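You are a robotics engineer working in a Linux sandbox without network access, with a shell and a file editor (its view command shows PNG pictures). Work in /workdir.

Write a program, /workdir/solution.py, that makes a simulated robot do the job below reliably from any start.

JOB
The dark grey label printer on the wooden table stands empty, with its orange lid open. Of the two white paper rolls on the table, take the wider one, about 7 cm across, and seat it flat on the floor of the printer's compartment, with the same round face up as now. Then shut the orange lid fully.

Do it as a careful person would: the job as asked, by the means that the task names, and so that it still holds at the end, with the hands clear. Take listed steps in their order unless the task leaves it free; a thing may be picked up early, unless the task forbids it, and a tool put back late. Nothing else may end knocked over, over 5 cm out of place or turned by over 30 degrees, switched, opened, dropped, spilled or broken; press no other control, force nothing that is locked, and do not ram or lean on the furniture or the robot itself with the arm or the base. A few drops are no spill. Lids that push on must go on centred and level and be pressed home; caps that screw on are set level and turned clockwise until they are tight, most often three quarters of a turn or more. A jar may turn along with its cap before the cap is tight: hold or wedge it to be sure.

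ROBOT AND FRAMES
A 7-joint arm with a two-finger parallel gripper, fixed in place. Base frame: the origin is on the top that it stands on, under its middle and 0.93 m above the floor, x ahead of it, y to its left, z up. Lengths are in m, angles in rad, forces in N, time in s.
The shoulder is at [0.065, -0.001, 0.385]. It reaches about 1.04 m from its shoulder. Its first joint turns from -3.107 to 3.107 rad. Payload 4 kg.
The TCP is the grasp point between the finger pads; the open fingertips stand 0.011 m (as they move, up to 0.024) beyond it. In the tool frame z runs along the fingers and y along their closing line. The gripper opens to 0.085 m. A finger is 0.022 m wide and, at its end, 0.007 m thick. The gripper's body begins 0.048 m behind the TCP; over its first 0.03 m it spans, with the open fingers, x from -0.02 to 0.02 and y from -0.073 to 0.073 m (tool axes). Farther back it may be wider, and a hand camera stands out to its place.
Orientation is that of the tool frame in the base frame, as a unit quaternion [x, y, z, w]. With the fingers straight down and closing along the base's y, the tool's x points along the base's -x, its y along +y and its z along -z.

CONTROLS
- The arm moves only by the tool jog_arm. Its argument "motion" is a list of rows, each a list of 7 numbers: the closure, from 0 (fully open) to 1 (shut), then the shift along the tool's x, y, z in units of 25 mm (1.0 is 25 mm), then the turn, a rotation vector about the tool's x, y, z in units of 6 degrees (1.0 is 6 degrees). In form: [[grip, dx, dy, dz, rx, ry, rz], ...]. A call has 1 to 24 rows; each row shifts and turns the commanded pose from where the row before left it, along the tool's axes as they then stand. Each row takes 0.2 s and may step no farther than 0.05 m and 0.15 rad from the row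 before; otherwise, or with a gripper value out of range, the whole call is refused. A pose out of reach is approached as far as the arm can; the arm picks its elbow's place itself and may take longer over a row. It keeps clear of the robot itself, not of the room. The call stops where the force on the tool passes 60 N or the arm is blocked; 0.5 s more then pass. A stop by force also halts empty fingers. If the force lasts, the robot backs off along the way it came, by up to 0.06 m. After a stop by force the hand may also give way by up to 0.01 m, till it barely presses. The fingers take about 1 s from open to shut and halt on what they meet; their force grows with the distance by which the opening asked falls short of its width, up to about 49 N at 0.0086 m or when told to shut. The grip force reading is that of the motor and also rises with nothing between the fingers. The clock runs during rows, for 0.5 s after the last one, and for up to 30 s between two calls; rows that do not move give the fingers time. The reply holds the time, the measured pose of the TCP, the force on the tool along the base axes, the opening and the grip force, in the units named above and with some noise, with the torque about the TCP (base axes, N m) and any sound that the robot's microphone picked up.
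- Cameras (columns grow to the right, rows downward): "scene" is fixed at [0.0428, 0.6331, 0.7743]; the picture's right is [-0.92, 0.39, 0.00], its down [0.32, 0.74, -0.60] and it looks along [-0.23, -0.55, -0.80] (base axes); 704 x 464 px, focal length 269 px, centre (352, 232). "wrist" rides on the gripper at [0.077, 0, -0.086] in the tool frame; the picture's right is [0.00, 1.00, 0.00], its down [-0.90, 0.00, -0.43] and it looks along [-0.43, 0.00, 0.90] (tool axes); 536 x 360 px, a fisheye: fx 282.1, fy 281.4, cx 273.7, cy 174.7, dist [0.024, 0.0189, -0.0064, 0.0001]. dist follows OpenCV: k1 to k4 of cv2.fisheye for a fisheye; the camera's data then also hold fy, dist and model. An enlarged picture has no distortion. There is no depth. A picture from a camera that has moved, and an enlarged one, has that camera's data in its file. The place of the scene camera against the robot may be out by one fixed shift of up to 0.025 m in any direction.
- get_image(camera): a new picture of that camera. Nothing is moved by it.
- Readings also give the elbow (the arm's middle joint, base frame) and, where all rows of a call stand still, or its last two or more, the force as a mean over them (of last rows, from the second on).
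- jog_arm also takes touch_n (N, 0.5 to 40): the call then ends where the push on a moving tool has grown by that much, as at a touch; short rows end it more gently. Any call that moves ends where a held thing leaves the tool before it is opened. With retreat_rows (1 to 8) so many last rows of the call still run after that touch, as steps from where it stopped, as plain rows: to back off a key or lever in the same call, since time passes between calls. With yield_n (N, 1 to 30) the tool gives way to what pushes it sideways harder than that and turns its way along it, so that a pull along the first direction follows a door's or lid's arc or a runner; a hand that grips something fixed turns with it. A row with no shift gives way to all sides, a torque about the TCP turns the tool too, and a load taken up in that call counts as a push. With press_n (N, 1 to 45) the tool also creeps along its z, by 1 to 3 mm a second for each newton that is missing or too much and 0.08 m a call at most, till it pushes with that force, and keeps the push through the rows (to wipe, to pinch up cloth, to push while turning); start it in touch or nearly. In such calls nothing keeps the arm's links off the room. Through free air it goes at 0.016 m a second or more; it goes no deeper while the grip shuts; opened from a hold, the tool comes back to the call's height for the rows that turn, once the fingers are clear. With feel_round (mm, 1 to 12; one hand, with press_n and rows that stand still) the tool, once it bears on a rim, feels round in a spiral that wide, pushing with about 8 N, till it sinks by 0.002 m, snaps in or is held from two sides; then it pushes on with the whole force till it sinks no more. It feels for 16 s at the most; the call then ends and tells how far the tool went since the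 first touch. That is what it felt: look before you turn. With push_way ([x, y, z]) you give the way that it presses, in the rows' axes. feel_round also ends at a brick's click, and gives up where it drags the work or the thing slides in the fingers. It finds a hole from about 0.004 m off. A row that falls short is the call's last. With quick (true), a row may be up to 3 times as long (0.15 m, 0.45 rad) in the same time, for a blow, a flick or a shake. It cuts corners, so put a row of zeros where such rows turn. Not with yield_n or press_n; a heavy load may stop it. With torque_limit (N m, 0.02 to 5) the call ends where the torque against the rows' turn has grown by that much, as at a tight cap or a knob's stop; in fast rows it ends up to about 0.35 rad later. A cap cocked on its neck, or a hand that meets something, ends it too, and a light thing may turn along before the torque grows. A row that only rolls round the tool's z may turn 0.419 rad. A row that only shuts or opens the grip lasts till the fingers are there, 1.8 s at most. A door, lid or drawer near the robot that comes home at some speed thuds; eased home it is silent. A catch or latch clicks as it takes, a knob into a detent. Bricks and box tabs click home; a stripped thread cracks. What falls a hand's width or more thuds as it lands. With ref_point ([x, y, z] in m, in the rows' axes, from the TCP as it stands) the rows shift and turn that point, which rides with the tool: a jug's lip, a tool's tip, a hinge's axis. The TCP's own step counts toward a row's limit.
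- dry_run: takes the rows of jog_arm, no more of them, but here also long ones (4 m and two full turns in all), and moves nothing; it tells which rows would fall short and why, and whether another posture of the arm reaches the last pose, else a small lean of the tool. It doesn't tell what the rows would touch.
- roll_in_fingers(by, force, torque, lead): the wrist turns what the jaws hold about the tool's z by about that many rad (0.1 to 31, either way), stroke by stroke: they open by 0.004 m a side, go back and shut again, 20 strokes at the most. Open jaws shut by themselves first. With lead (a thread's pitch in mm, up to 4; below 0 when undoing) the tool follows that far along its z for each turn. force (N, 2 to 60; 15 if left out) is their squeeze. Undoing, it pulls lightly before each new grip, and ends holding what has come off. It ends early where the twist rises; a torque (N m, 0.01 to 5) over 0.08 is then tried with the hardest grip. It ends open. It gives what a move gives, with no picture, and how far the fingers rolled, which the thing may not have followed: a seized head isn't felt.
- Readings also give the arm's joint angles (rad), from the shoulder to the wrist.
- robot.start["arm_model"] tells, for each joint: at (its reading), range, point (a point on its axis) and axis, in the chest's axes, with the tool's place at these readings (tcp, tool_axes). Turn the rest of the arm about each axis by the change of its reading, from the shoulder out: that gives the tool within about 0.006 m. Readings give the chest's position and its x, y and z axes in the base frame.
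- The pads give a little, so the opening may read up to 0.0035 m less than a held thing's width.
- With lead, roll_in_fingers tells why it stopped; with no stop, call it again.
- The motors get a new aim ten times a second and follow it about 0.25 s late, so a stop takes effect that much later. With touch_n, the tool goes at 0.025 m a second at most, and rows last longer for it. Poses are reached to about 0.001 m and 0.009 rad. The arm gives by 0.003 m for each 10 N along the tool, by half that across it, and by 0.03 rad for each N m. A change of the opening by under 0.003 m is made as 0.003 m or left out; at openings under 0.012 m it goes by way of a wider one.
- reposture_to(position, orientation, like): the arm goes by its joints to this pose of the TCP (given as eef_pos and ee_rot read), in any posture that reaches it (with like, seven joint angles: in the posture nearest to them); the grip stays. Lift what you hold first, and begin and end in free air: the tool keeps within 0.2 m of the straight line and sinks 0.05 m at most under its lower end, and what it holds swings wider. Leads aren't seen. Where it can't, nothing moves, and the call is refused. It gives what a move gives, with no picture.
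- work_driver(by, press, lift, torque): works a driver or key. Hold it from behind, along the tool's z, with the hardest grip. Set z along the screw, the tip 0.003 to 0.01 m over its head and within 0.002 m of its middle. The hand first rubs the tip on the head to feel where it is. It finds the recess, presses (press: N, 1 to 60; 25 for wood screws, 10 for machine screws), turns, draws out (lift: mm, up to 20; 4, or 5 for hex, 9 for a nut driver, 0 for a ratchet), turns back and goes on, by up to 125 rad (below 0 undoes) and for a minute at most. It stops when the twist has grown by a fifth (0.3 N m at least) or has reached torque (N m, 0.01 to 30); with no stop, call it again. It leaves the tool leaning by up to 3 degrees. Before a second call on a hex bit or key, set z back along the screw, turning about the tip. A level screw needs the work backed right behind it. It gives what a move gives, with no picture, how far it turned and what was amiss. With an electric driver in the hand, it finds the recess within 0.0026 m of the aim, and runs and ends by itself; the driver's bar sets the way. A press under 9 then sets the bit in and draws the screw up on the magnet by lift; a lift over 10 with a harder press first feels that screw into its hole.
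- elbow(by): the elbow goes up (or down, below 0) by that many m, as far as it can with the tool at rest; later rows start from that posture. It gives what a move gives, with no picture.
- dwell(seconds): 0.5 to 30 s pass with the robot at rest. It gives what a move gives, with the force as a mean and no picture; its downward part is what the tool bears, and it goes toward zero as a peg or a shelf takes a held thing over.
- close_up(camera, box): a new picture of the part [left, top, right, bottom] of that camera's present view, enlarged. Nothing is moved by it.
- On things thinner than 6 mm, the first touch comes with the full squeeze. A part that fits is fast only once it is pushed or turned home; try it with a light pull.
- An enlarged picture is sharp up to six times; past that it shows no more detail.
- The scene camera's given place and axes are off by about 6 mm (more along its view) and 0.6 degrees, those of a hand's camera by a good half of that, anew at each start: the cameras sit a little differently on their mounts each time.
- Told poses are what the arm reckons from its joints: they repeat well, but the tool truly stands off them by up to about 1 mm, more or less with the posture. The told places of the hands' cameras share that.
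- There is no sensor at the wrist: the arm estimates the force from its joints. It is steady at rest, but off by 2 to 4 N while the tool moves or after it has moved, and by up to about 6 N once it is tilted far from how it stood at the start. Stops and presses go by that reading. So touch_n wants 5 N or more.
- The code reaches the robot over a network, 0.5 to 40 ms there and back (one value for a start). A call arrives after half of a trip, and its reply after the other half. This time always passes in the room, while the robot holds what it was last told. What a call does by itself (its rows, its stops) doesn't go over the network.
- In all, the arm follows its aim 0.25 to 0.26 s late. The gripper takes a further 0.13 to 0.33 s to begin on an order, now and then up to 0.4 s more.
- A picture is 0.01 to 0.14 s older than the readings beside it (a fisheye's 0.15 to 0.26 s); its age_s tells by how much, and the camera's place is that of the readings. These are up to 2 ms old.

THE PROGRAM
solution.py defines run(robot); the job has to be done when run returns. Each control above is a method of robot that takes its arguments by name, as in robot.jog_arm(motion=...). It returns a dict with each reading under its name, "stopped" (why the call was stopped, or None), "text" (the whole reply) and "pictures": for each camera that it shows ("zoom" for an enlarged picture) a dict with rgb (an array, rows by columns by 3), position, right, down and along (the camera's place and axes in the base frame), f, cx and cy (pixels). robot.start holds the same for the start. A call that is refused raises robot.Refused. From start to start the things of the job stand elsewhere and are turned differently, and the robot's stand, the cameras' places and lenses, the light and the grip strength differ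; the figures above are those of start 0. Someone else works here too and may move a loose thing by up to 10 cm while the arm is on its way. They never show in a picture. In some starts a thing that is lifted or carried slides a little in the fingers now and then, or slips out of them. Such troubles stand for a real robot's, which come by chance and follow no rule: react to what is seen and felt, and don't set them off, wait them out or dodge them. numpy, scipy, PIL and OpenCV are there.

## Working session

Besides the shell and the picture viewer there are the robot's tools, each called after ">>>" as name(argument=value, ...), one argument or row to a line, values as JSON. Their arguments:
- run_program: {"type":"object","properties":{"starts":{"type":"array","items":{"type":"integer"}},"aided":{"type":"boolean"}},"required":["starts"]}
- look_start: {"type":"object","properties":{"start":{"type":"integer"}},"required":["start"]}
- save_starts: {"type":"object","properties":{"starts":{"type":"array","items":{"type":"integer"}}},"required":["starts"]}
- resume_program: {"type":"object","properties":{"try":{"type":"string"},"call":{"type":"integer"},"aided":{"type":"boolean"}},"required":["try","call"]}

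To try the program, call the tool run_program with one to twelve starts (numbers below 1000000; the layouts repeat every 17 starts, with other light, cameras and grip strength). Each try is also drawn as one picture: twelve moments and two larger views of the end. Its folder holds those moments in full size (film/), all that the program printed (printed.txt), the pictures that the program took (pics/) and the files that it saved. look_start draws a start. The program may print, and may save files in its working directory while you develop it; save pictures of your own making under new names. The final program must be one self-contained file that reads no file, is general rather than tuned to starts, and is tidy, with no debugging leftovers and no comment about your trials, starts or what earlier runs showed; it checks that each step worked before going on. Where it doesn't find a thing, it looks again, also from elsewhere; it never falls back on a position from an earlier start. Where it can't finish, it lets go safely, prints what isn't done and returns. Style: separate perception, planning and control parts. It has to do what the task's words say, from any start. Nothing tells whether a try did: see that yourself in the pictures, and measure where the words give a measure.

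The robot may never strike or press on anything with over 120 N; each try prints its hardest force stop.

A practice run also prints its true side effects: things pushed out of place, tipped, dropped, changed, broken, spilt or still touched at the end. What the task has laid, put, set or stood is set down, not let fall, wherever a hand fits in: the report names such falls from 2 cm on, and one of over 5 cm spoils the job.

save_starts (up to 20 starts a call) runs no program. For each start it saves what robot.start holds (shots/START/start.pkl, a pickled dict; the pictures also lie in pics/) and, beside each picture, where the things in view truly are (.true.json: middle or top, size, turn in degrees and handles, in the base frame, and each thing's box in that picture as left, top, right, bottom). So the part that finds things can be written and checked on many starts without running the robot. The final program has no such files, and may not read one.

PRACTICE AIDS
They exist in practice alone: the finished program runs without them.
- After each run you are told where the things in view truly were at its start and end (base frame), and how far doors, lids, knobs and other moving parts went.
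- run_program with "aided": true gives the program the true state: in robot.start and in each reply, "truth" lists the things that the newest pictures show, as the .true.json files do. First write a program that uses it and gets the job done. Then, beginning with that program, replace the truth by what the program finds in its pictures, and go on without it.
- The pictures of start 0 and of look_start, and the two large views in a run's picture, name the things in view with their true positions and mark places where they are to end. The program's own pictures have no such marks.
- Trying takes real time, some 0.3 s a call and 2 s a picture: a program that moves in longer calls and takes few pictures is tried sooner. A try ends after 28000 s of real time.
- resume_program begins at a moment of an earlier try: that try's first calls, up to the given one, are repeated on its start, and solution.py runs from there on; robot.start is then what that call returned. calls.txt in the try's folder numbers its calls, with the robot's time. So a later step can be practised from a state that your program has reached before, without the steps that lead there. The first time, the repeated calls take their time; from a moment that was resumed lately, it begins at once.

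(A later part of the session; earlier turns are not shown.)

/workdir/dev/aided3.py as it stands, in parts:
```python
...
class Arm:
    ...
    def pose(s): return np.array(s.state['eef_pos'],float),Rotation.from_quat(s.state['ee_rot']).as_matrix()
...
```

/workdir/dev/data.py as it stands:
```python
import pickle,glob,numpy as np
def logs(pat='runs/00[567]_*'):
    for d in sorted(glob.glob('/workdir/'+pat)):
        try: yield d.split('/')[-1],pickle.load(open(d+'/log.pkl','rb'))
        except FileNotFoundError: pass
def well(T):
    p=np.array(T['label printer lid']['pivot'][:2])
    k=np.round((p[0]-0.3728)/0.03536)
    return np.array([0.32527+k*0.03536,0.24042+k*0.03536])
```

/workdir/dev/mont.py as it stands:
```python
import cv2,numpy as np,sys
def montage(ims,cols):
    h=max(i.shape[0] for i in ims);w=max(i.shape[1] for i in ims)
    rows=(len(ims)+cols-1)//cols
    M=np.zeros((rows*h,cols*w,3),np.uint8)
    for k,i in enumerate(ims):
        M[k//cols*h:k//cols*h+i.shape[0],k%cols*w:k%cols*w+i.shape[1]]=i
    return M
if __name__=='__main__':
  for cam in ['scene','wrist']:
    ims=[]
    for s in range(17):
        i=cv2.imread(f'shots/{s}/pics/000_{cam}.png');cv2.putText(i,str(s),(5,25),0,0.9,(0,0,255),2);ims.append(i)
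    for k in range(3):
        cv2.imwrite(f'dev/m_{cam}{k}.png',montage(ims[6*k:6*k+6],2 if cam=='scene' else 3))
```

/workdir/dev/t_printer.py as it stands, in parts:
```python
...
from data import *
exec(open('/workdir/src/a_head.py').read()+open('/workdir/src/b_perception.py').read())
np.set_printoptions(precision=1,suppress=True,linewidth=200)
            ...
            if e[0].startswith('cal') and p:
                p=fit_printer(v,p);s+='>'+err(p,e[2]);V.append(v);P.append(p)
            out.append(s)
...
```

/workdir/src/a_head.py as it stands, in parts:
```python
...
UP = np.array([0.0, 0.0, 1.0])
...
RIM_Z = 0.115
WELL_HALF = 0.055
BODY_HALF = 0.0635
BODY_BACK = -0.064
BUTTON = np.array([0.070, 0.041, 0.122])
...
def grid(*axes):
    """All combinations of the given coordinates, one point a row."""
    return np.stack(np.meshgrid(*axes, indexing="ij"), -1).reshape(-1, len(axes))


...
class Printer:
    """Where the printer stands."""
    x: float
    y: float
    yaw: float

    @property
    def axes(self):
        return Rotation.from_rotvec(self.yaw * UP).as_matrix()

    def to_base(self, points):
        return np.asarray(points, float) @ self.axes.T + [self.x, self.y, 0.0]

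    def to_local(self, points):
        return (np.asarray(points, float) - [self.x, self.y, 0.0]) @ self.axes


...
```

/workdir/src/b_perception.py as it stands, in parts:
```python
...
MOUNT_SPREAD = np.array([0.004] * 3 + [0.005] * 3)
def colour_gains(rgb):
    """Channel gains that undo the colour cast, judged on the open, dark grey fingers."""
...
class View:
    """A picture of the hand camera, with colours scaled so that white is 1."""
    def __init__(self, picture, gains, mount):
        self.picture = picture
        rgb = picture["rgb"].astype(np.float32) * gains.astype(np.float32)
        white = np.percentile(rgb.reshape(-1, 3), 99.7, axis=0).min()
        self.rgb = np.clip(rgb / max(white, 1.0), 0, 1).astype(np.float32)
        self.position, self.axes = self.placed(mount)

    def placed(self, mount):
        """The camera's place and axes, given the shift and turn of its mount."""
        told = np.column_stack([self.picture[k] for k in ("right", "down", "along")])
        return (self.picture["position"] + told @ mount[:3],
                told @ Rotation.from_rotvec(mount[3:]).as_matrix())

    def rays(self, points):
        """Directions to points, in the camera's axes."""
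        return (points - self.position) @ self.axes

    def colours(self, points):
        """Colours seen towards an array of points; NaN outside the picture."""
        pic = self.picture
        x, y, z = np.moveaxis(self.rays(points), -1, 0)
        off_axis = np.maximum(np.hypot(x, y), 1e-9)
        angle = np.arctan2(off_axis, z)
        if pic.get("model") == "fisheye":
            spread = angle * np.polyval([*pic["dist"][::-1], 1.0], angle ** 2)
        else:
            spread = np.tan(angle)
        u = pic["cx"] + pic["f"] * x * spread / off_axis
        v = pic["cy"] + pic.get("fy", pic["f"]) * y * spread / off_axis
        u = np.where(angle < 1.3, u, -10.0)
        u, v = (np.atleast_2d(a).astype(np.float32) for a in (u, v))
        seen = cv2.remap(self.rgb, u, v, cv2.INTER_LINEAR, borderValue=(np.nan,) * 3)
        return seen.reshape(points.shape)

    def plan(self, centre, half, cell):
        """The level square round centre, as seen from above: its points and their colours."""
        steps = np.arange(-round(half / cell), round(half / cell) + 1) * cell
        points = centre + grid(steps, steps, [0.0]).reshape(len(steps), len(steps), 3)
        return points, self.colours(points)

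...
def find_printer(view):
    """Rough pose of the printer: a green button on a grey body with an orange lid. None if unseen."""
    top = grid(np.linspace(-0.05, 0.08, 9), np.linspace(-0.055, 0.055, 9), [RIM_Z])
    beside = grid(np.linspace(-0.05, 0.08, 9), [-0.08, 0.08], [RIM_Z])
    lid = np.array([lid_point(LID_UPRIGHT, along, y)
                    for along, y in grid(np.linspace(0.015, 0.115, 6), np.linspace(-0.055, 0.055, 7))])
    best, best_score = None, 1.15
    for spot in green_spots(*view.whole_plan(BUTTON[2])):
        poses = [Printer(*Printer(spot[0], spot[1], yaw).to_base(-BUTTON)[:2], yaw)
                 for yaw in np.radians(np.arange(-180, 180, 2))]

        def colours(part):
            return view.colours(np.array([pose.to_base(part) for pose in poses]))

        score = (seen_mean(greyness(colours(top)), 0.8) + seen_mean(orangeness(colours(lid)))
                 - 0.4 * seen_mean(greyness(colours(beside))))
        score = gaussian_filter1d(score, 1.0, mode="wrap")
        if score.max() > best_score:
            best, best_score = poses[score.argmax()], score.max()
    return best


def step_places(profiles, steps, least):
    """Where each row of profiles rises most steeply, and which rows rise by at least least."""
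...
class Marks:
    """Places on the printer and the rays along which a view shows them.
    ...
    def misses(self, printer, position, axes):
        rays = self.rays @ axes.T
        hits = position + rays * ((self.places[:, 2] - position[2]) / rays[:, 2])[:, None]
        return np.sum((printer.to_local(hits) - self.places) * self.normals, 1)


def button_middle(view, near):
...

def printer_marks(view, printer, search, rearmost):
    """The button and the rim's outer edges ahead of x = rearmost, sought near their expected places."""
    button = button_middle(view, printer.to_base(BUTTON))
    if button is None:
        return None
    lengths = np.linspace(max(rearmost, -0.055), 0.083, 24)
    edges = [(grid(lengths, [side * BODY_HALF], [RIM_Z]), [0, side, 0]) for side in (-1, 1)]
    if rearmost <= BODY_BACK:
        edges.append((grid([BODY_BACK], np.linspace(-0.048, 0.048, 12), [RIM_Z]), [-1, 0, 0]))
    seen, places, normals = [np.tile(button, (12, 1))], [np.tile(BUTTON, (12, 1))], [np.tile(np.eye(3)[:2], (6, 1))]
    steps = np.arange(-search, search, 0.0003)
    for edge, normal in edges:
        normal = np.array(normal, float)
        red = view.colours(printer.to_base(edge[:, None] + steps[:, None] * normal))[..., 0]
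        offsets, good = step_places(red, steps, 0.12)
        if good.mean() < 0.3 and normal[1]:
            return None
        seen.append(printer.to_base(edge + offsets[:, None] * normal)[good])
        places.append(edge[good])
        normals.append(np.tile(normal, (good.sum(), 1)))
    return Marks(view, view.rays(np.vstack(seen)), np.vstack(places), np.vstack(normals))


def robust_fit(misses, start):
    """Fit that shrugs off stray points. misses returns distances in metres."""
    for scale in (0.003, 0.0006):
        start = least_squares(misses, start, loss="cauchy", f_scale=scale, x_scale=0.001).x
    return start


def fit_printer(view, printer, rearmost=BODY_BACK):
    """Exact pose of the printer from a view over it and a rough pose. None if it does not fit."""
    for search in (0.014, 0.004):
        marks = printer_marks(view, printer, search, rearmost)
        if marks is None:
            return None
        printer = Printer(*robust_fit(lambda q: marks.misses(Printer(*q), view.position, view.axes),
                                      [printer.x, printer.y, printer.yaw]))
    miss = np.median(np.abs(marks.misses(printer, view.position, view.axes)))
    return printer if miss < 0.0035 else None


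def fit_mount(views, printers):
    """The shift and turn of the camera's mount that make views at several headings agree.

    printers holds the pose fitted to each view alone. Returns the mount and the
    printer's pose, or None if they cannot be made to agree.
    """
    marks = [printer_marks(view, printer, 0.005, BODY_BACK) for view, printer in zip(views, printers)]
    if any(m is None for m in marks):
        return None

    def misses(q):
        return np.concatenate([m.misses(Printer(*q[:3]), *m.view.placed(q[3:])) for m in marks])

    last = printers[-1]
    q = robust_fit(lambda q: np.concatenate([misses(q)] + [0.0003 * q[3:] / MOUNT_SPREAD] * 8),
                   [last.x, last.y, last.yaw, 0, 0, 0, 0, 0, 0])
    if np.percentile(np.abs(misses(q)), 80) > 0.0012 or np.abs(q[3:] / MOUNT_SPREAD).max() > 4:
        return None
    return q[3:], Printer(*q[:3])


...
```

View /workdir/dev/a.png

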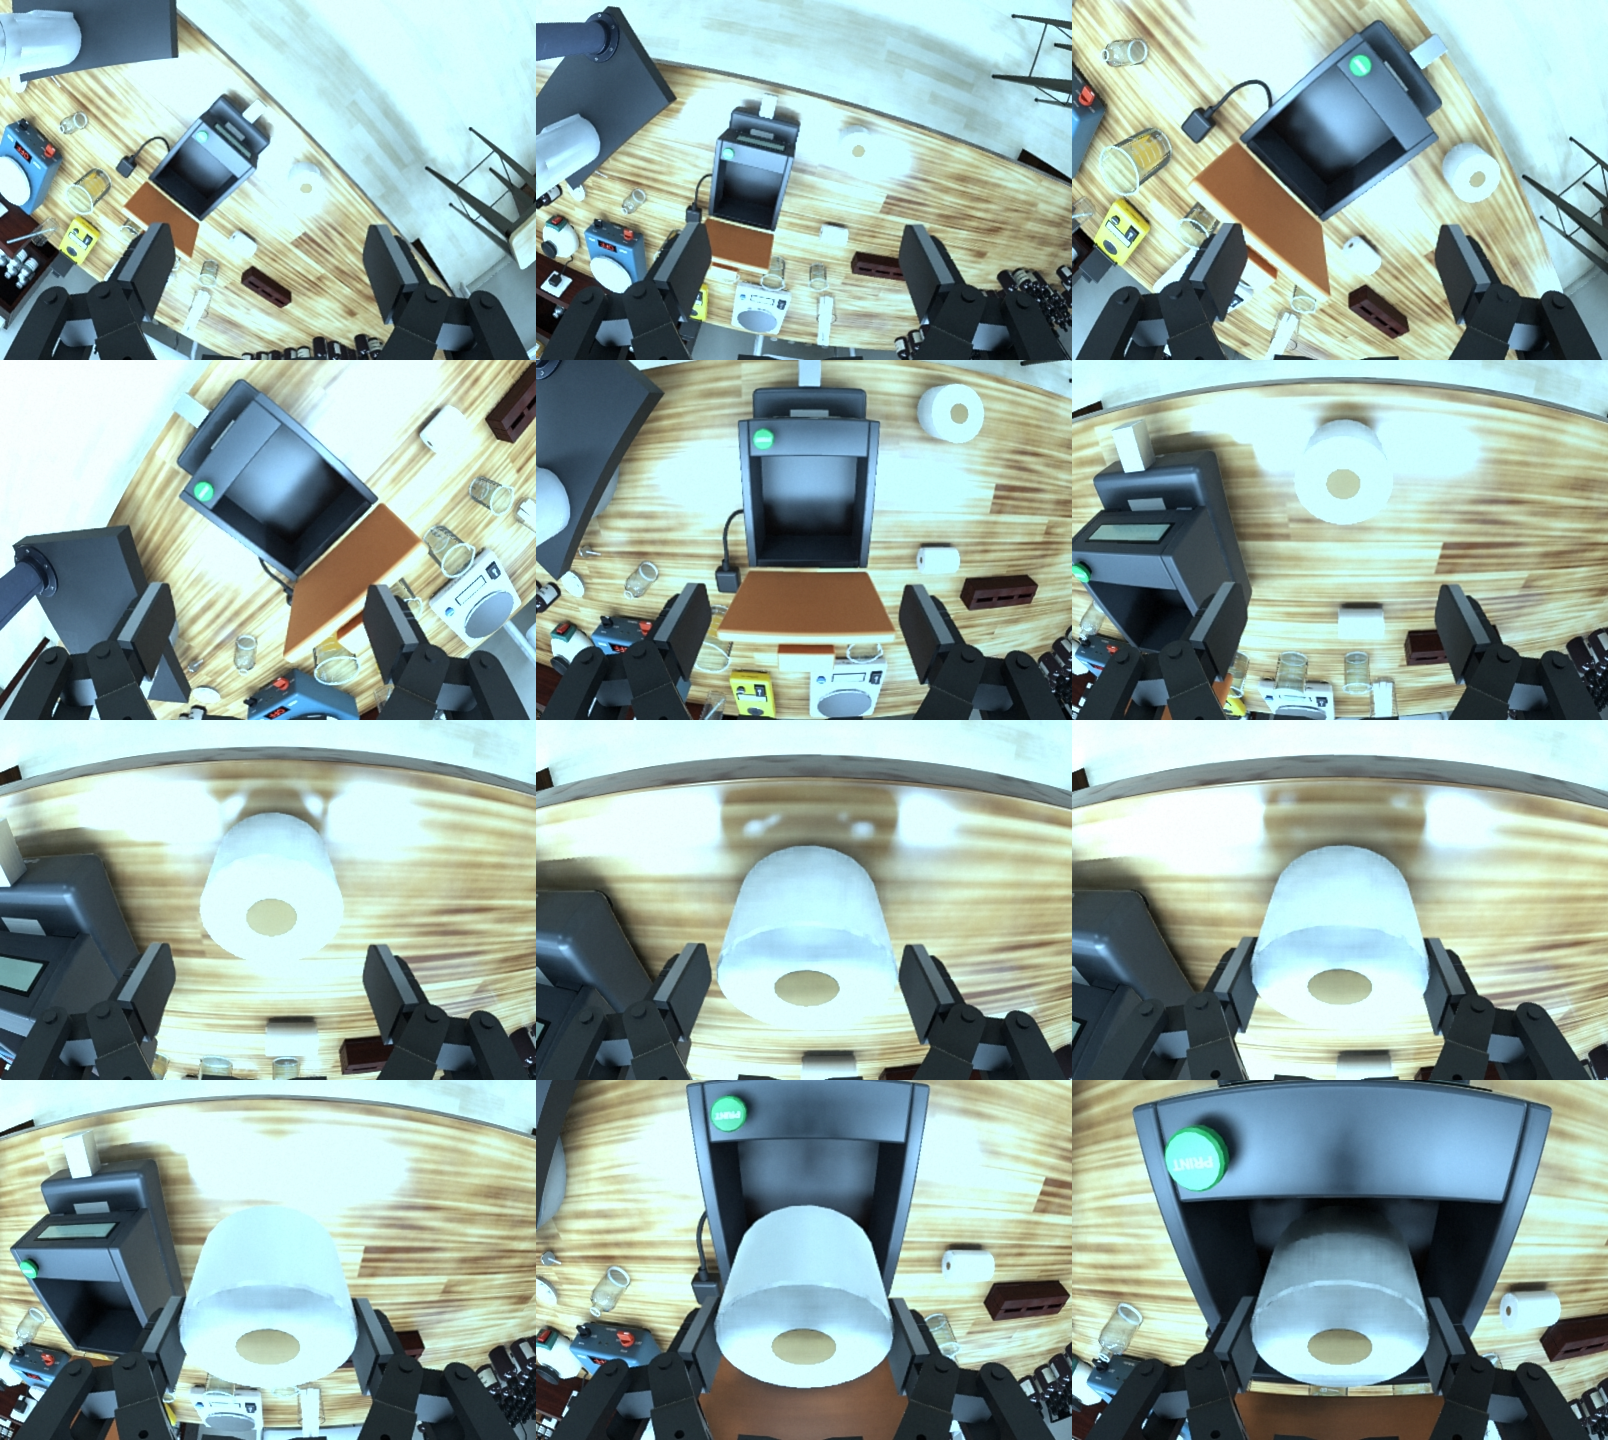

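```bash
cd /workdir && python - <<'E'
import re
s=open('src/b_perception.py').read()
old=s[s.index('    def colours(self, points):'):s.index('    def plan(self, centre')]
new='''    def sample(self, image, points):
        """What image shows towards an array of points; NaN outside the picture."""
        pic = self.picture
        x, y, z = np.moveaxis(self.rays(points), -1, 0)
        off_axis = np.maximum(np.hypot(x, y), 1e-9)
        angle = np.arctan2(off_axis, z)
        if pic.get("model") == "fisheye":
            spread = angle * np.polyval([*pic["dist"][::-1], 1.0], angle ** 2)
        else:
            spread = np.tan(angle)
        u = pic["cx"] + pic["f"] * x * spread / off_axis
        v = pic["cy"] + pic.get("fy", pic["f"]) * y * spread / off_axis
        u = np.where(angle < 1.3, u, -10.0)
        u, v = (np.atleast_2d(a).astype(np.float32) for a in (u, v))
        seen = cv2.remap(image, u, v, cv2.INTER_LINEAR, borderValue=(np.nan,) * 3)
        return seen.reshape(points.shape[:-1] + image.shape[2:])

    def colours(self, points):
        return self.sample(self.rgb, points)

'''
s=s.replace(old,new)
s=s.replace('''        self.position, self.axes = self.placed(mount)

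''','''        self.red = picture["rgb"][..., 0].astype(np.float32) / 255
        self.position, self.axes = self.placed(mount)

''')
s=s.replace('red = view.colours(printer.to_base(edge[:, None] + steps[:, None] * normal))[..., 0]','red = view.sample(view.red, printer.to_base(edge[:, None] + steps[:, None] * normal))')
open('src/b_perception.py','w').write(s)
E
python dev/t_printer.py
```

```text
005_start0 start (3.1 -5.0 1.0) survey (3.7 -2.0 -1.0) cal50 (2.3 -3.7 -1.0)>(0.5 -5.1 0.2) cal-50 (1.3 -2.6 1.0)>(-1.6 -2.5 0.2) cal0 (0.4 -2.7 -1.0)>(-1.2 -4.2 0.0)
    mount [-2.  -2.4  4.7 -0.4  1.7  1.1] (1.9 -1.7 0.1) over(0.4 -1.1 -0.7) seated(3.0 -1.3 -0.2) seated_high(2.1 -1.6 0.1)
005_start2 start None survey (0.0 2.1 -1.0) cal50 (-1.3 0.1 -1.0)>(-1.5 -0.1 -0.7) cal-50 (1.0 2.2 1.0)>(-0.1 4.3 -0.6) cal0 (-1.1 2.5 -1.0)>(-1.7 1.7 -0.1)
    mount [ 0.2 -2.6  2.4  0.4  1.9  0.7] (1.3 1.4 0.1) over(-0.2 2.1 -1.3) seated(2.3 1.5 -0.6) seated_high(1.3 1.8 0.0)
005_start7 start None survey (2.5 -1.9 -1.0) cal50 (-2.3 1.7 -3.0)>(-5.1 3.2 -1.8) cal-50 (2.8 5.5 -1.0)>(0.7 9.1 -3.8) cal0 (-0.3 3.1 -1.0)>NoneTraceback (most recent call last):
  File "/workdir/dev/t_printer.py", line 21, in <module>
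    r=fit_mount(V,P)
  File "<string>", line 301, in fit_mount
  File "<string>", line 255, in printer_marks
AttributeError: 'NoneType' object has no attribute 'to_base'
```

```bash
cd /workdir && cat > dev/t_dbg.py <<'E'
import sys,time;sys.path.insert(0,'/workdir/dev')
from data import *
from mont import montage
exec(open('/workdir/src/a_head.py').read()+open('/workdir/src/b_perception.py').read())
np.set_printoptions(precision=4,suppress=True,linewidth=200)
ims=[]
for n,L in list(logs('runs/006_start31'))+list(logs('runs/005_start7'))+list(logs('runs/006_start23')):
    g=colour_gains(L[0][1]['rgb']);print(n,g)
    for e in L:
        if e[0].startswith('cal') or e[0]=='over':
            v=View(e[1],g,np.zeros(6))
            t=Printer(*well(e[2]),np.radians(135))
            P=t.to_base(grid(np.arange(-.1,.12,.0005),np.arange(-.1,.1,.0005),[RIM_Z])).reshape(440,400,3)
            im=np.nan_to_num(v.sample(v.red,P))
            im=cv2.cvtColor((im*255).astype(np.uint8),cv2.COLOR_GRAY2BGR)
            m=printer_marks(v,t,0.014,BODY_BACK if e[0]!='over' else 0.0)
            if m is not None:
                rays=m.rays@v.axes.T
                hits=t.to_local(v.position+rays*((m.places[:,2]-v.position[2])/rays[:,2])[:,None])
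                for h in hits: cv2.circle(im,(int((h[1]+.1)/.0005),int((h[0]+.1)/.0005)),2,(0,0,255),-1)
            ims.append(im[::-1,::-1].copy())
    if len(ims)%4: ims.append(ims[-1]*0)
cv2.imwrite('/workdir/dev/a.png',montage(ims,4))
E
python dev/t_dbg.py
```

```text
006_start31 [1.5887 1.     0.7584]
005_start7 [1.0376 1.     0.9942]
006_start23 [1.0411 1.     0.9601]
```

View /workdir/dev/a.png

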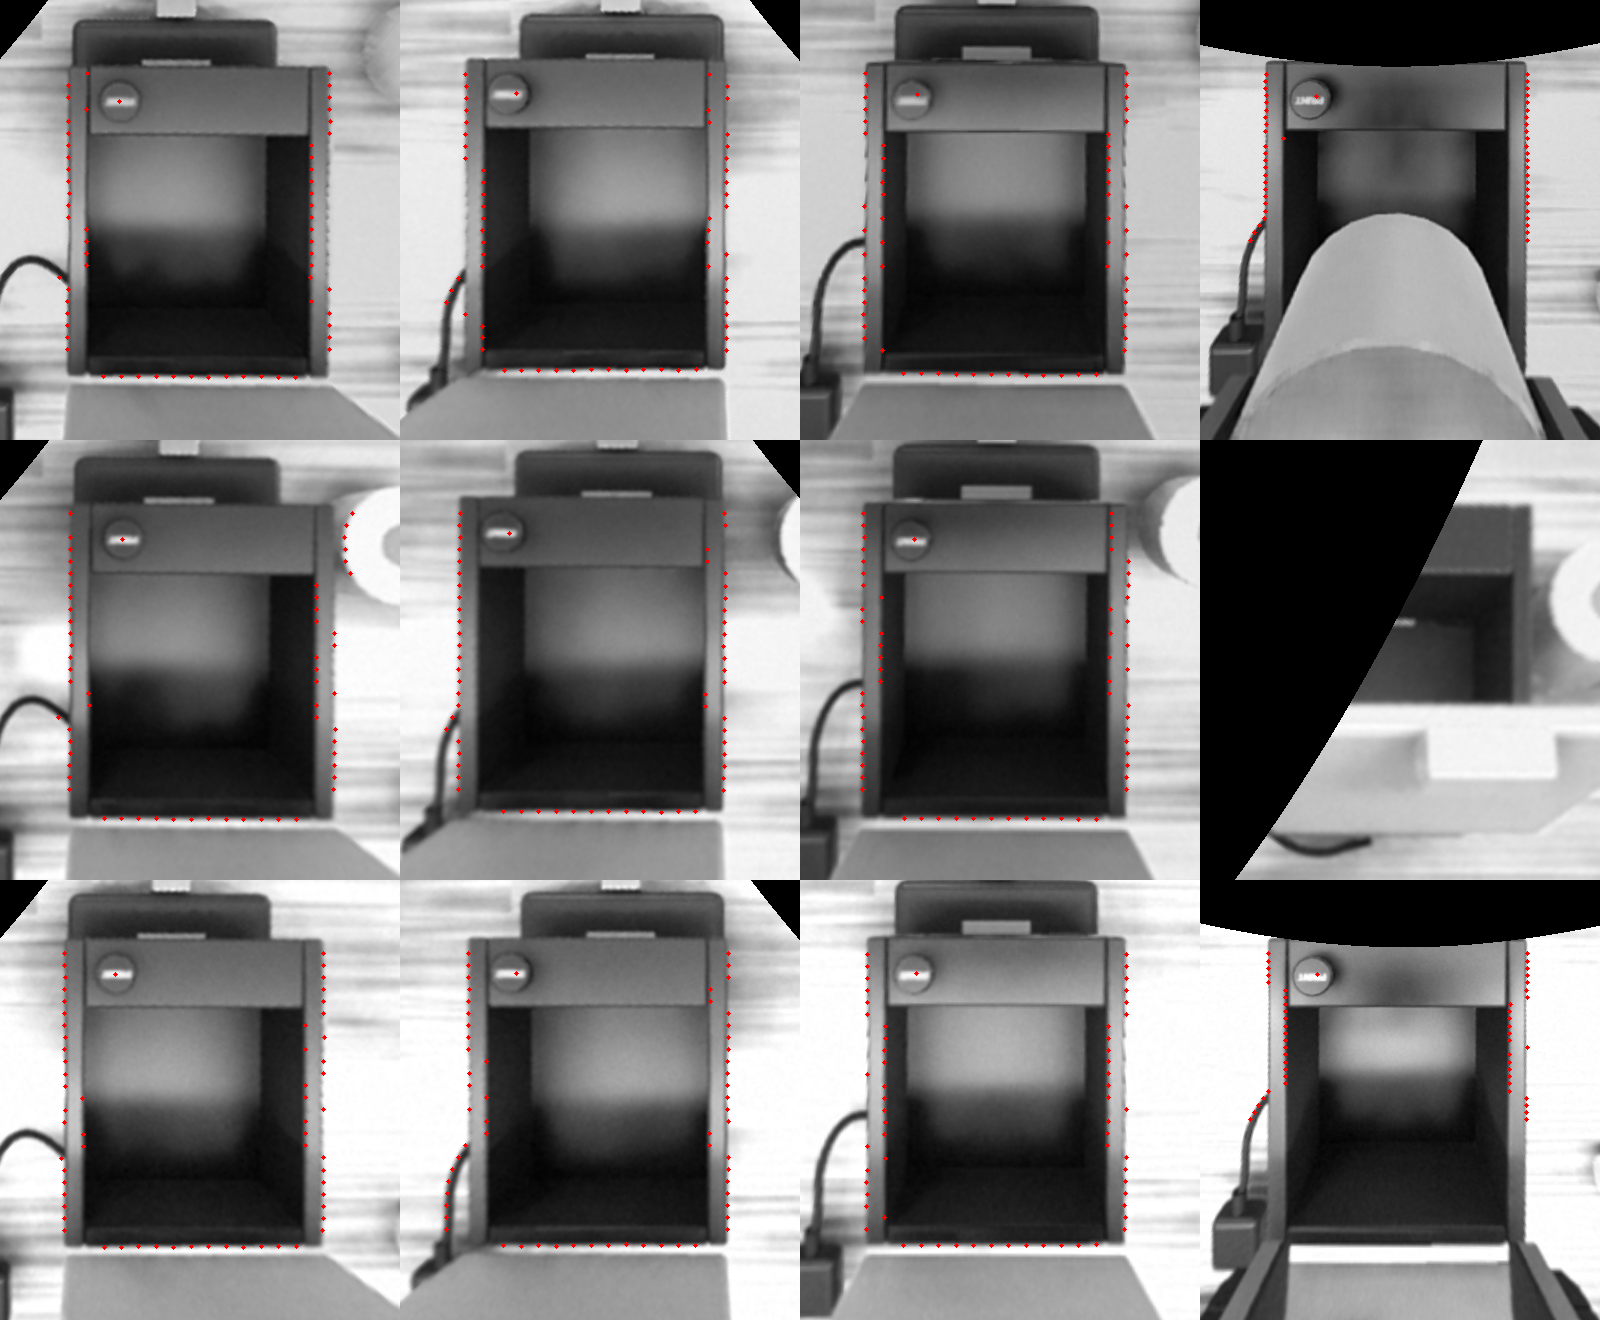

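```bash
cd /workdir && python - <<'E'
s=open('src/b_perception.py').read()
old=s[s.index('def printer_marks('):s.index('def robust_fit(')]
new='''def rim_edges():
    """Points on the edges of the rim, and the ways in which a picture gets brighter across them."""
    edges = [(grid([BODY_BACK], np.linspace(-0.048, 0.048, 16), [RIM_Z]), [-1, 0, 0])]
    for side in (-1, 1):
        edges.append((grid(np.linspace(-0.055, 0.083, 24), [side * BODY_HALF], [RIM_Z]), [0, side, 0]))
        edges.append((grid(np.linspace(-0.050, 0.050, 16), [side * WELL_HALF], [RIM_Z]), [0, side, 0]))
    return (np.vstack([places for places, _ in edges]),
            np.vstack([np.tile(normal, (len(places), 1)) for places, normal in edges]))


def align_printer(view, printer, places, normals):
    """The pose near a rough one that keeps the button where it is seen and suits the edges best."""
    button = button_middle(view, printer.to_base(BUTTON))
    if button is None:
        return None
    poses = [Printer.with_button(button + [dx, dy, 0.0], printer.yaw + turn)
             for dx, dy, turn in grid(*[np.linspace(-0.003, 0.003, 7)] * 2, np.radians(np.linspace(-8, 8, 33)))]

    def red(points):
        return view.sample(view.red, np.array([pose.to_base(points) for pose in poses]))

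    rise = np.nan_to_num(red(places + 0.0015 * normals) - red(places - 0.0015 * normals))
    return poses[np.sqrt(np.maximum(rise, 0)).sum(1).argmax()]


def printer_marks(view, printer, places, normals):
    """The button and the given edge points, each sought close to its expected place."""
    button = button_middle(view, printer.to_base(BUTTON))
    steps = np.arange(-0.0045, 0.0046, 0.0003)
    profiles = view.sample(view.red, printer.to_base(places[:, None] + steps[:, None] * normals[:, None]))
    offsets, good = step_places(profiles, steps, 0.08)
    if button is None or any(np.sum(good & (normals[:, 1] == side)) < 8 for side in (-1, 1)):
        return None
    seen = np.vstack([np.tile(button, (12, 1)), printer.to_base(places + offsets[:, None] * normals)[good]])
    return Marks(view, view.rays(seen), np.vstack([np.tile(BUTTON, (12, 1)), places[good]]),
                 np.vstack([np.tile(np.eye(3)[:2], (6, 1)), normals[good]]))


'''
s=s.replace(old,new)
old=s[s.index('def fit_printer('):s.index('def fit_mount(')]
new='''def fit_printer(view, printer, rearmost=BODY_BACK):
    """Exact pose of the printer from a view over it and a rough pose. None if it does not fit.

    What lies behind x = rearmost is taken to be hidden.
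    """
    places, normals = rim_edges()
    edges = places[places[:, 0] >= rearmost], normals[places[:, 0] >= rearmost]
    printer = align_printer(view, printer, *edges)
    marks = printer and printer_marks(view, printer, *edges)
    if marks is None:
        return None
    printer = Printer(*robust_fit(lambda q: marks.misses(Printer(*q), view.position, view.axes),
                                  [printer.x, printer.y, printer.yaw]))
    miss = np.median(np.abs(marks.misses(printer, view.position, view.axes)))
    return printer if miss < 0.002 else None


'''
s=s.replace(old,new)
s=s.replace("printer_marks(view, printer, 0.005, BODY_BACK) for","printer_marks(view, printer, *rim_edges()) for")
s=s.replace('''        poses = [Printer(*Printer(spot[0], spot[1], yaw).to_base(-BUTTON)[:2], yaw)
                 for yaw in np.radians(np.arange(-180, 180, 2))]''','''        poses = [Printer.with_button(spot, yaw) for yaw in np.radians(np.arange(-180, 180, 2))]''')
open('src/b_perception.py','w').write(s)
s=open('src/a_head.py').read()
s=s.replace('''    @property
    def axes(self):
        return Rotation.from_rotvec(self.yaw * UP).as_matrix()
''','''    @classmethod
    def with_button(cls, place, yaw):
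        """The printer turned by yaw whose print button lies at place."""
        return cls(*cls(place[0], place[1], yaw).to_base(-BUTTON)[:2], yaw)

    @property
    def axes(self):
        c, s = np.cos(self.yaw), np.sin(self.yaw)
        return np.array([[c, -s, 0.0], [s, c, 0.0], [0.0, 0.0, 1.0]])
''')
open('src/a_head.py','w').write(s)
E
sed -i "s/V.append(v);P.append(p)/V+=[v]*(p is not None);P+=[p]*(p is not None)/" dev/t_printer.py; time python dev/t_printer.py
```

```text
005_start0 start (3.1 -5.0 1.0) survey (3.7 -2.0 -1.0) cal50 (2.3 -3.7 -1.0)>(0.6 -4.8 0.1) cal-50 (1.3 -2.6 1.0)>(-1.5 -0.8 -0.3) cal0 (0.4 -2.7 -1.0)>(-1.2 -4.0 -0.1)
    mount [-2.1 -2.4  4.4 -0.6  1.9  1.2] (1.9 -1.6 0.1) over(0.5 -1.1 -0.6) seated(3.0 -1.3 -0.2) seated_high(2.2 -1.6 0.1)
005_start2 start None survey (0.0 2.1 -1.0) cal50 (-1.3 0.1 -1.0)>(-1.7 -0.3 -0.2) cal-50 (1.0 2.2 1.0)>(-0.3 3.9 -0.3) cal0 (-1.1 2.5 -1.0)>(-1.7 2.1 -0.4)
    mount [ 0.2 -2.5  2.1  0.4  1.9  0.7] (1.3 1.4 0.1) over(-0.1 2.0 -1.3) seated(2.2 1.8 -0.1) seated_high(1.3 1.8 0.0)
005_start7 start None survey (2.5 -1.9 -1.0) cal50 (-2.3 1.7 -3.0)>(-5.5 1.3 -0.3) cal-50 (2.8 5.5 -1.0)>(-1.8 6.7 -0.2) cal0 (-0.3 3.1 -1.0)>(-5.4 4.9 -0.3)
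   FAIL
006_start18 start (0.9 1.7 -1.0) survey (3.4 0.3 1.0) cal50 (0.0 1.1 -1.0)>(-1.1 1.4 -0.8) cal-50 (1.8 1.8 -1.0)>(0.7 1.3 -0.7) cal0 (1.3 2.0 -1.0)>(0.1 2.0 -1.0)
    mount [ 0.5 -0.9  3.6 -1.8  2.1  0.9] (0.7 1.0 -0.5) over(-1.5 1.3 -1.4) lost(0.4 -1.4 -0.4)
006_start21 start None survey None survey (1.1 2.6 1.0) cal50 (-3.4 -1.1 1.0)>(-4.3 1.7 0.2) cal-50 (5.5 1.4 1.0)>(4.9 3.4 0.0) cal0 (0.6 2.0 1.0)>(-0.4 4.6 0.0)
    mount [ 5.2 -0.6  0.2  1.5  2.6  0.6] (1.0 -1.3 0.1) over(-0.2 -1.0 -0.5) lost(0.2 -3.5 0.2)
006_start22 start None survey (0.5 -1.8 1.0) cal50 (1.2 -2.8 1.0)>(1.8 0.5 0.3) cal-50 (2.8 -2.7 1.0)>(3.4 -0.6 0.3) cal0 (0.5 0.7 -1.0)>(2.3 0.7 0.3)
    mount [ 1.1  1.4 -2.2  1.7  0.3  0.3] (1.4 -0.6 0.2) over(-0.2 -0.2 -0.3) lost(0.2 -2.5 0.3)
006_start23 start (2.1 4.5 -1.0) survey (4.3 2.2 1.0) cal50 (2.1 2.5 -1.0)>(0.7 2.3 -0.5) cal-50 (4.1 -0.6 1.0)>(1.3 0.2 0.0) cal0 (2.7 2.0 -1.0)>(1.3 1.1 -0.3)
    mount [-0.8  0.2  4.9 -1.6  3.2  1.5] (1.2 1.6 -0.2) over(-0.6 1.6 -0.7) lost(0.8 -0.7 -0.2)
006_start24 start (-5.8 -5.2 1.0) survey (-2.1 -1.0 1.0) cal50 (-1.7 -3.7 1.0)>(-2.3 -0.7 0.3) cal-50 (0.8 -0.8 1.0)>(0.5 1.4 0.2) cal0 (-1.2 -2.0 1.0)>(-1.7 0.9 0.1)
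    mount [ 0.6 -0.4 -1.2  2.5  3.7  1.4] (-0.3 -0.8 0.2) over(-1.3 -0.1 -0.9) seated(0.9 -0.7 -0.2) seated_high(-0.6 -0.9 0.2)
006_start25 start (-6.8 4.8 -5.0) survey None cal50 (3.9 4.2 -1.0)>(5.2 5.4 0.2) cal-50 (5.9 -6.8 1.0)>(6.4 -3.8 -0.1) cal0 (6.2 -0.3 -1.0)>(7.6 0.8 0.1)
    mount [-1.9  5.8  1.   0.3  7.8  2.8] (1.5 0.5 0.0) overNone lostNone
006_start30 start (-0.2 -4.3 1.0) survey (-2.2 1.9 -1.0) cal50 (-1.1 -2.3 -1.0)>(-1.0 -1.4 -0.1) cal-50 (0.7 0.2 1.0)>(-0.3 2.5 -0.3) cal0 (-1.6 0.4 -1.0)>(-1.6 0.8 -0.2)
    mount [-0.5 -2.2 -0.   0.9  2.9  1.4] (1.1 0.3 -0.2) over(-0.1 0.8 -1.3) lost(0.3 -1.7 -0.3)
006_start31 start None survey None cal50 (-1.8 0.6 -1.0)>(-4.4 -0.7 -0.2) cal-50 (3.5 0.2 1.0)>(-1.0 0.7 -0.2) cal0 (1.2 1.9 -1.0)>(-3.2 0.9 -0.4)
    mount [ 2.5 -0.8  6.7  3.9 -0.4 -0.5] (0.1 -0.2 -0.3) over(-0.8 -0.0 -1.0) seated(0.9 0.3 -0.4) seated_high(-0.3 -0.4 -0.3)
real	0m6.652s
user	0m6.517s
sys	0m0.402s
```

```bash
cd /workdir && cat > dev/t_bundle.py <<'E'
import sys,time;sys.path.insert(0,'/workdir/dev')
from data import *
exec(open('/workdir/src/a_head.py').read()+open('/workdir/src/b_perception.py').read())
np.set_printoptions(precision=2,suppress=True,linewidth=200)
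S=[]
for n,L in logs('runs/00[56]_*'):
    g=colour_gains(L[0][1]['rgb']);Z=np.zeros(6);M=[]
    t=Printer(*well(L[2][2]),np.radians(135))
    for e in L:
        if e[0].startswith('cal') or e[0] in('over','seated','seated_high'):
            v=View(e[1],g,Z); rear=0.0 if e[0]=='over' else BODY_BACK
            p=fit_printer(v,t,rear)
            if p is None: print(n,e[0],'none');continue
            pl,no=rim_edges();k=pl[:,0]>=rear
            m=printer_marks(v,p,pl[k],no[k])
            if m: M.append((e[0],m))
    S.append((n,t,M))
def kind(m):
    k=np.zeros(len(m.places),int)
    k[np.isclose(abs(m.places[:,1]),BODY_HALF)]=1;k[np.isclose(abs(m.places[:,1]),WELL_HALF)]=2;k[np.isclose(m.places[:,0],BODY_BACK)]=3;k[:12]=0
    return k
def mod(m,c):
    k=kind(m);P=m.places.copy()
    P[k==0]+=c[:3]
    P[k==1]+=m.normals[k==1]*c[3]+UP*c[4]
    P[k==2]+=m.normals[k==2]*c[5]+UP*c[6]
    P[k==3]+=m.normals[k==3]*c[7]+UP*c[8]
    return Marks(m.view,m.rays,P,m.normals)
def res(q,show=False):
    c=q[:9];out=[c*0.02]
    for i,(n,t,M) in enumerate(S):
        u=q[9+9*i:18+9*i];p=Printer(t.x+u[0],t.y+u[1],t.yaw+u[2])
        for tag,m in M:
            r=mod(m,c).misses(p,*m.view.placed(u[3:]));out.append(r)
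            if show:
                k=kind(m);print('   ',n,tag,'btn',r[:2]*1e3,*[(j,sd,round(1e3*np.median(r[(k==j)&(m.normals[:,1]==sd)]),1),int(((k==j)&(m.normals[:,1]==sd)).sum())) for j,sd in((1,-1),(1,1),(2,-1),(2,1),(3,0)) if ((k==j)&(m.normals[:,1]==sd)).any()])
        out+= [0.0003*u[3:]/MOUNT_SPREAD]*8+[0.0003*u[:3]/[0.001,0.001,0.003]]*8
        if show: print(n,u*1000)
    return np.concatenate(out)
q=robust_fit(res,np.zeros(9+9*len(S)))
res(q,True);print(q[:9]*1000)
E
python dev/t_bundle.py | sed 's/np.float64//g'
```

```text
005_start7 over none
006_start25 over none
    005_start0 cal50 btn [-0.23  0.15] (1, -1, (0.1), 24) (1, 1, (0.0), 23) (2, -1, (0.1), 16) (2, 1, (-0.2), 16) (3, 0, (0.1), 16)
    005_start0 cal-50 btn [-0.18  0.11] (1, -1, (0.1), 24) (1, 1, (0.0), 24) (2, -1, (-0.2), 16) (2, 1, (0.0), 16) (3, 0, (0.0), 16)
    005_start0 cal0 btn [ 0.  -0.1] (1, -1, (0.1), 24) (1, 1, (-0.1), 23) (2, -1, (0.1), 16) (2, 1, (0.0), 16) (3, 0, (0.1), 16)
    005_start0 over btn [-0.17 -0.02] (1, -1, (0.0), 14) (1, 1, (-0.0), 14) (2, -1, (0.1), 8) (2, 1, (0.1), 8)
    005_start0 seated btn [-0.22 -0.05] (1, -1, (-0.0), 24) (1, 1, (-0.0), 20) (2, -1, (0.0), 16) (2, 1, (-0.0), 16) (3, 0, (-0.2), 16)
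    005_start0 seated_high btn [0.28 0.1 ] (1, -1, (-0.0), 24) (1, 1, (-0.1), 23) (2, -1, (0.1), 16) (2, 1, (0.2), 16) (3, 0, (-0.5), 16)
005_start0 [ 0.38  1.83  0.26 -2.26 -2.72  1.32 -1.25  2.03  3.53]
    005_start2 cal50 btn [-0.14  0.15] (1, -1, (0.2), 24) (1, 1, (-0.1), 22) (2, -1, (0.0), 16) (2, 1, (-0.2), 16) (3, 0, (-0.0), 16)
    005_start2 cal-50 btn [-0.4   0.16] (1, -1, (0.2), 24) (1, 1, (0.1), 24) (2, -1, (0.0), 16) (2, 1, (-0.0), 16) (3, 0, (0.3), 16)
    005_start2 cal0 btn [ 0.06 -0.  ] (1, -1, (0.1), 24) (1, 1, (-0.1), 23) (2, -1, (-0.0), 16) (2, 1, (-0.1), 16) (3, 0, (-0.2), 16)
    005_start2 over btn [-0.03  0.15] (1, -1, (-0.0), 14) (1, 1, (-0.1), 13) (2, -1, (0.1), 8) (2, 1, (0.0), 8)
    005_start2 seated btn [0.07 0.02] (1, -1, (0.0), 24) (1, 1, (-0.1), 19) (2, -1, (0.0), 16) (2, 1, (-0.1), 16) (3, 0, (0.0), 16)
    005_start2 seated_high btn [0.14 0.44] (1, -1, (-0.3), 24) (1, 1, (0.1), 24) (2, -1, (-0.3), 16) (2, 1, (0.2), 16) (3, 0, (-0.1), 16)
005_start2 [-1.33 -0.8   0.47 -0.25 -2.24 -1.02  1.87  3.65  2.75]
    005_start7 cal50 btn [ 0.64 -0.46] (1, -1, (-7.7), 23) (1, 1, (-0.1), 24) (2, -1, (-0.1), 16) (2, 1, (-0.3), 16) (3, 0, (0.0), 16)
    005_start7 cal-50 btn [ 0.52 -0.19] (1, -1, (-7.9), 23) (1, 1, (0.1), 24) (2, -1, (-0.1), 9) (2, 1, (-0.3), 16) (3, 0, (0.0), 16)
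    005_start7 cal0 btn [ 0.56 -0.1 ] (1, -1, (-7.7), 24) (1, 1, (0.1), 23) (2, -1, (0.0), 16) (2, 1, (-0.1), 16) (3, 0, (0.3), 16)
005_start7 [-0.51  0.06 -1.3   1.28 -3.    4.34  5.72  4.26 -2.7 ]
    006_start18 cal50 btn [-0.02 -0.06] (1, -1, (0.0), 24) (1, 1, (0.0), 24) (2, -1, (0.1), 16) (2, 1, (-0.0), 16) (3, 0, (-0.0), 16)
    006_start18 cal-50 btn [-0.15  0.05] (1, -1, (0.2), 24) (1, 1, (0.1), 23) (2, -1, (0.0), 16) (2, 1, (0.0), 16) (3, 0, (0.1), 16)
    006_start18 cal0 btn [ 0.24 -0.04] (1, -1, (-0.1), 24) (1, 1, (0.1), 23) (2, -1, (-0.1), 16) (2, 1, (0.0), 16) (3, 0, (-0.2), 16)
    006_start18 over btn [-0.62 -0.07] (1, -1, (-0.1), 14) (1, 1, (-0.1), 14) (2, -1, (0.1), 8) (2, 1, (0.1), 8)
006_start18 [-0.38 -0.87 -1.47 -0.11 -1.6   0.4  -3.58  5.2  -4.46]
    006_start21 cal50 btn [-0.16  0.09] (1, -1, (-0.0), 24) (1, 1, (0.1), 23) (2, -1, (-0.0), 16) (2, 1, (-0.2), 16) (3, 0, (-0.1), 16)
    006_start21 cal-50 btn [-0.02  0.19] (1, -1, (0.0), 24) (1, 1, (0.0), 24) (2, -1, (-0.2), 16) (2, 1, (-0.0), 16) (3, 0, (-0.2), 16)
    006_start21 cal0 btn [ 0.06 -0.07] (1, -1, (-0.0), 24) (1, 1, (-0.2), 23) (2, -1, (0.1), 16) (2, 1, (0.1), 16) (3, 0, (0.1), 16)
    006_start21 over btn [-0.   -0.02] (1, -1, (0.0), 14) (1, 1, (-0.0), 14) (2, -1, (0.1), 8) (2, 1, (0.1), 8)
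006_start21 [ 0.85  0.86  0.86  5.07 -0.78 -2.9   1.28  2.71  2.87]
    006_start22 cal50 btn [ 0.36 -0.09] (1, -1, (0.2), 24) (1, 1, (-0.0), 24) (2, -1, (0.0), 16) (2, 1, (-0.4), 16) (3, 0, (-0.3), 16)
    006_start22 cal-50 btn [0.12 0.06] (1, -1, (0.1), 24) (1, 1, (-0.1), 24) (2, -1, (-0.0), 16) (2, 1, (-0.2), 16) (3, 0, (0.0), 16)
    006_start22 cal0 btn [0.05 0.24] (1, -1, (-0.2), 24) (1, 1, (0.2), 23) (2, -1, (-0.2), 16) (2, 1, (0.1), 16) (3, 0, (0.4), 16)
    006_start22 over btn [-0.24 -0.05] (1, -1, (0.0), 14) (1, 1, (-0.0), 14) (2, -1, (0.1), 8) (2, 1, (0.0), 8)
006_start22 [ 0.11  0.71  1.13  1.33  0.49 -5.45 -1.22 -0.64  2.79]
    006_start23 cal50 btn [-0.2   0.15] (1, -1, (-0.0), 24) (1, 1, (0.1), 24) (2, -1, (-0.2), 16) (2, 1, (-0.0), 16) (3, 0, (-0.0), 16)
    006_start23 cal-50 btn [0.11 0.28] (1, -1, (0.0), 24) (1, 1, (0.2), 23) (2, -1, (0.0), 16) (2, 1, (0.1), 16) (3, 0, (-0.2), 16)
    006_start23 cal0 btn [ 0.09 -0.06] (1, -1, (0.1), 24) (1, 1, (-0.2), 23) (2, -1, (0.1), 16) (2, 1, (-0.1), 16) (3, 0, (0.1), 16)
    006_start23 over btn [-0.27 -0.02] (1, -1, (-0.0), 14) (1, 1, (-0.1), 13) (2, -1, (0.2), 8) (2, 1, (0.1), 8)
006_start23 [-1.28 -1.02  0.27 -1.55 -0.95  1.83 -4.98  6.06  0.3 ]
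    006_start24 cal50 btn [0.01 0.01] (1, -1, (-0.0), 20) (1, 1, (0.1), 24) (2, -1, (-0.1), 16) (2, 1, (-0.1), 16) (3, 0, (0.0), 16)
    006_start24 cal-50 btn [-0.02  0.12] (1, -1, (-0.2), 19) (1, 1, (0.0), 24) (2, -1, (-0.1), 16) (2, 1, (-0.2), 16) (3, 0, (-0.1), 16)
    006_start24 cal0 btn [-0.09  0.09] (1, -1, (0.0), 21) (1, 1, (0.0), 23) (2, -1, (0.1), 16) (2, 1, (0.1), 16) (3, 0, (0.1), 16)
    006_start24 over btn [0.01 0.09] (1, -1, (-0.1), 14) (1, 1, (0.1), 14) (2, -1, (-0.0), 8) (2, 1, (0.2), 8)
    006_start24 seated btn [ 0.12 -0.07] (1, -1, (0.1), 24) (1, 1, (-0.1), 19) (2, -1, (0.2), 16) (2, 1, (-0.0), 16) (3, 0, (-0.2), 16)
    006_start24 seated_high btn [-0.26  0.26] (1, -1, (0.1), 24) (1, 1, (-0.1), 23) (2, -1, (0.3), 16) (2, 1, (-0.1), 16) (3, 0, (0.0), 16)
006_start24 [ 1.33 -0.35  2.13  0.64  0.36 -4.27  5.32  3.18  2.91]
    006_start25 cal50 btn [0.11 0.16] (1, -1, (-0.0), 24) (1, 1, (0.2), 24) (2, -1, (0.1), 16) (2, 1, (0.0), 16) (3, 0, (0.1), 16)
    006_start25 cal-50 btn [-0.14 -0.06] (1, -1, (-0.0), 24) (1, 1, (0.1), 24) (2, -1, (-0.1), 16) (2, 1, (0.0), 16) (3, 0, (-0.3), 16)
    006_start25 cal0 btn [-0.25 -0.2 ] (1, -1, (-0.1), 24) (1, 1, (-0.2), 23) (2, -1, (0.2), 16) (2, 1, (-0.2), 16) (3, 0, (-0.0), 16)
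006_start25 [-0.7  -0.06  0.18 -1.54  6.05 -2.14  1.3   6.35  2.88]
    006_start30 cal50 btn [ 0.06 -0.07] (1, -1, (-0.0), 24) (1, 1, (0.0), 24) (2, -1, (0.0), 16) (2, 1, (-0.1), 16) (3, 0, (-0.0), 16)
    006_start30 cal-50 btn [-0.11  0.09] (1, -1, (0.0), 24) (1, 1, (0.0), 24) (2, -1, (0.0), 16) (2, 1, (-0.1), 16) (3, 0, (0.0), 16)
    006_start30 cal0 btn [-0.06  0.1 ] (1, -1, (-0.0), 24) (1, 1, (-0.0), 23) (2, -1, (0.0), 16) (2, 1, (0.0), 16) (3, 0, (-0.0), 16)
    006_start30 over btn [ 0.04 -0.15] (1, -1, (-0.0), 14) (1, 1, (-0.0), 14) (2, -1, (0.1), 8) (2, 1, (0.1), 8)
006_start30 [-0.37 -0.09 -0.32 -1.09 -1.97 -3.22  2.09  5.22 -0.19]
    006_start31 cal50 btn [-0.06  0.06] (1, -1, (-0.1), 24) (1, 1, (-0.0), 23) (2, -1, (0.0), 16) (2, 1, (-0.2), 16) (3, 0, (-0.1), 16)
    006_start31 cal-50 btn [ 0.35 -0.69] (1, -1, (-0.0), 24) (1, 1, (0.0), 24) (2, -1, (-0.0), 16) (2, 1, (-0.0), 16) (3, 0, (0.0), 16)
    006_start31 cal0 btn [ 2.11 -1.02] (1, -1, (-0.1), 24) (1, 1, (0.1), 23) (2, -1, (-0.1), 16) (2, 1, (0.1), 16) (3, 0, (0.1), 16)
    006_start31 over btn [ 0.19 -0.94] (1, -1, (0.2), 14) (1, 1, (-0.0), 14) (2, -1, (0.3), 8) (2, 1, (0.2), 8)
    006_start31 seated btn [ 0.23 -1.04] (1, -1, (-0.2), 24) (1, 1, (0.1), 18) (2, -1, (-0.1), 16) (2, 1, (-0.0), 16) (3, 0, (0.2), 16)
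    006_start31 seated_high btn [-0.14 -0.14] (1, -1, (-0.1), 24) (1, 1, (-0.2), 23) (2, -1, (0.1), 16) (2, 1, (-0.1), 16) (3, 0, (0.2), 16)
006_start31 [ 0.85 -0.54 -1.86  2.32 -0.16  3.55  6.38  0.68 -3.72]
[ 1.92 -1.16 -0.07  1.33 -2.16  0.87 -1.9   0.27 -1.59]
```

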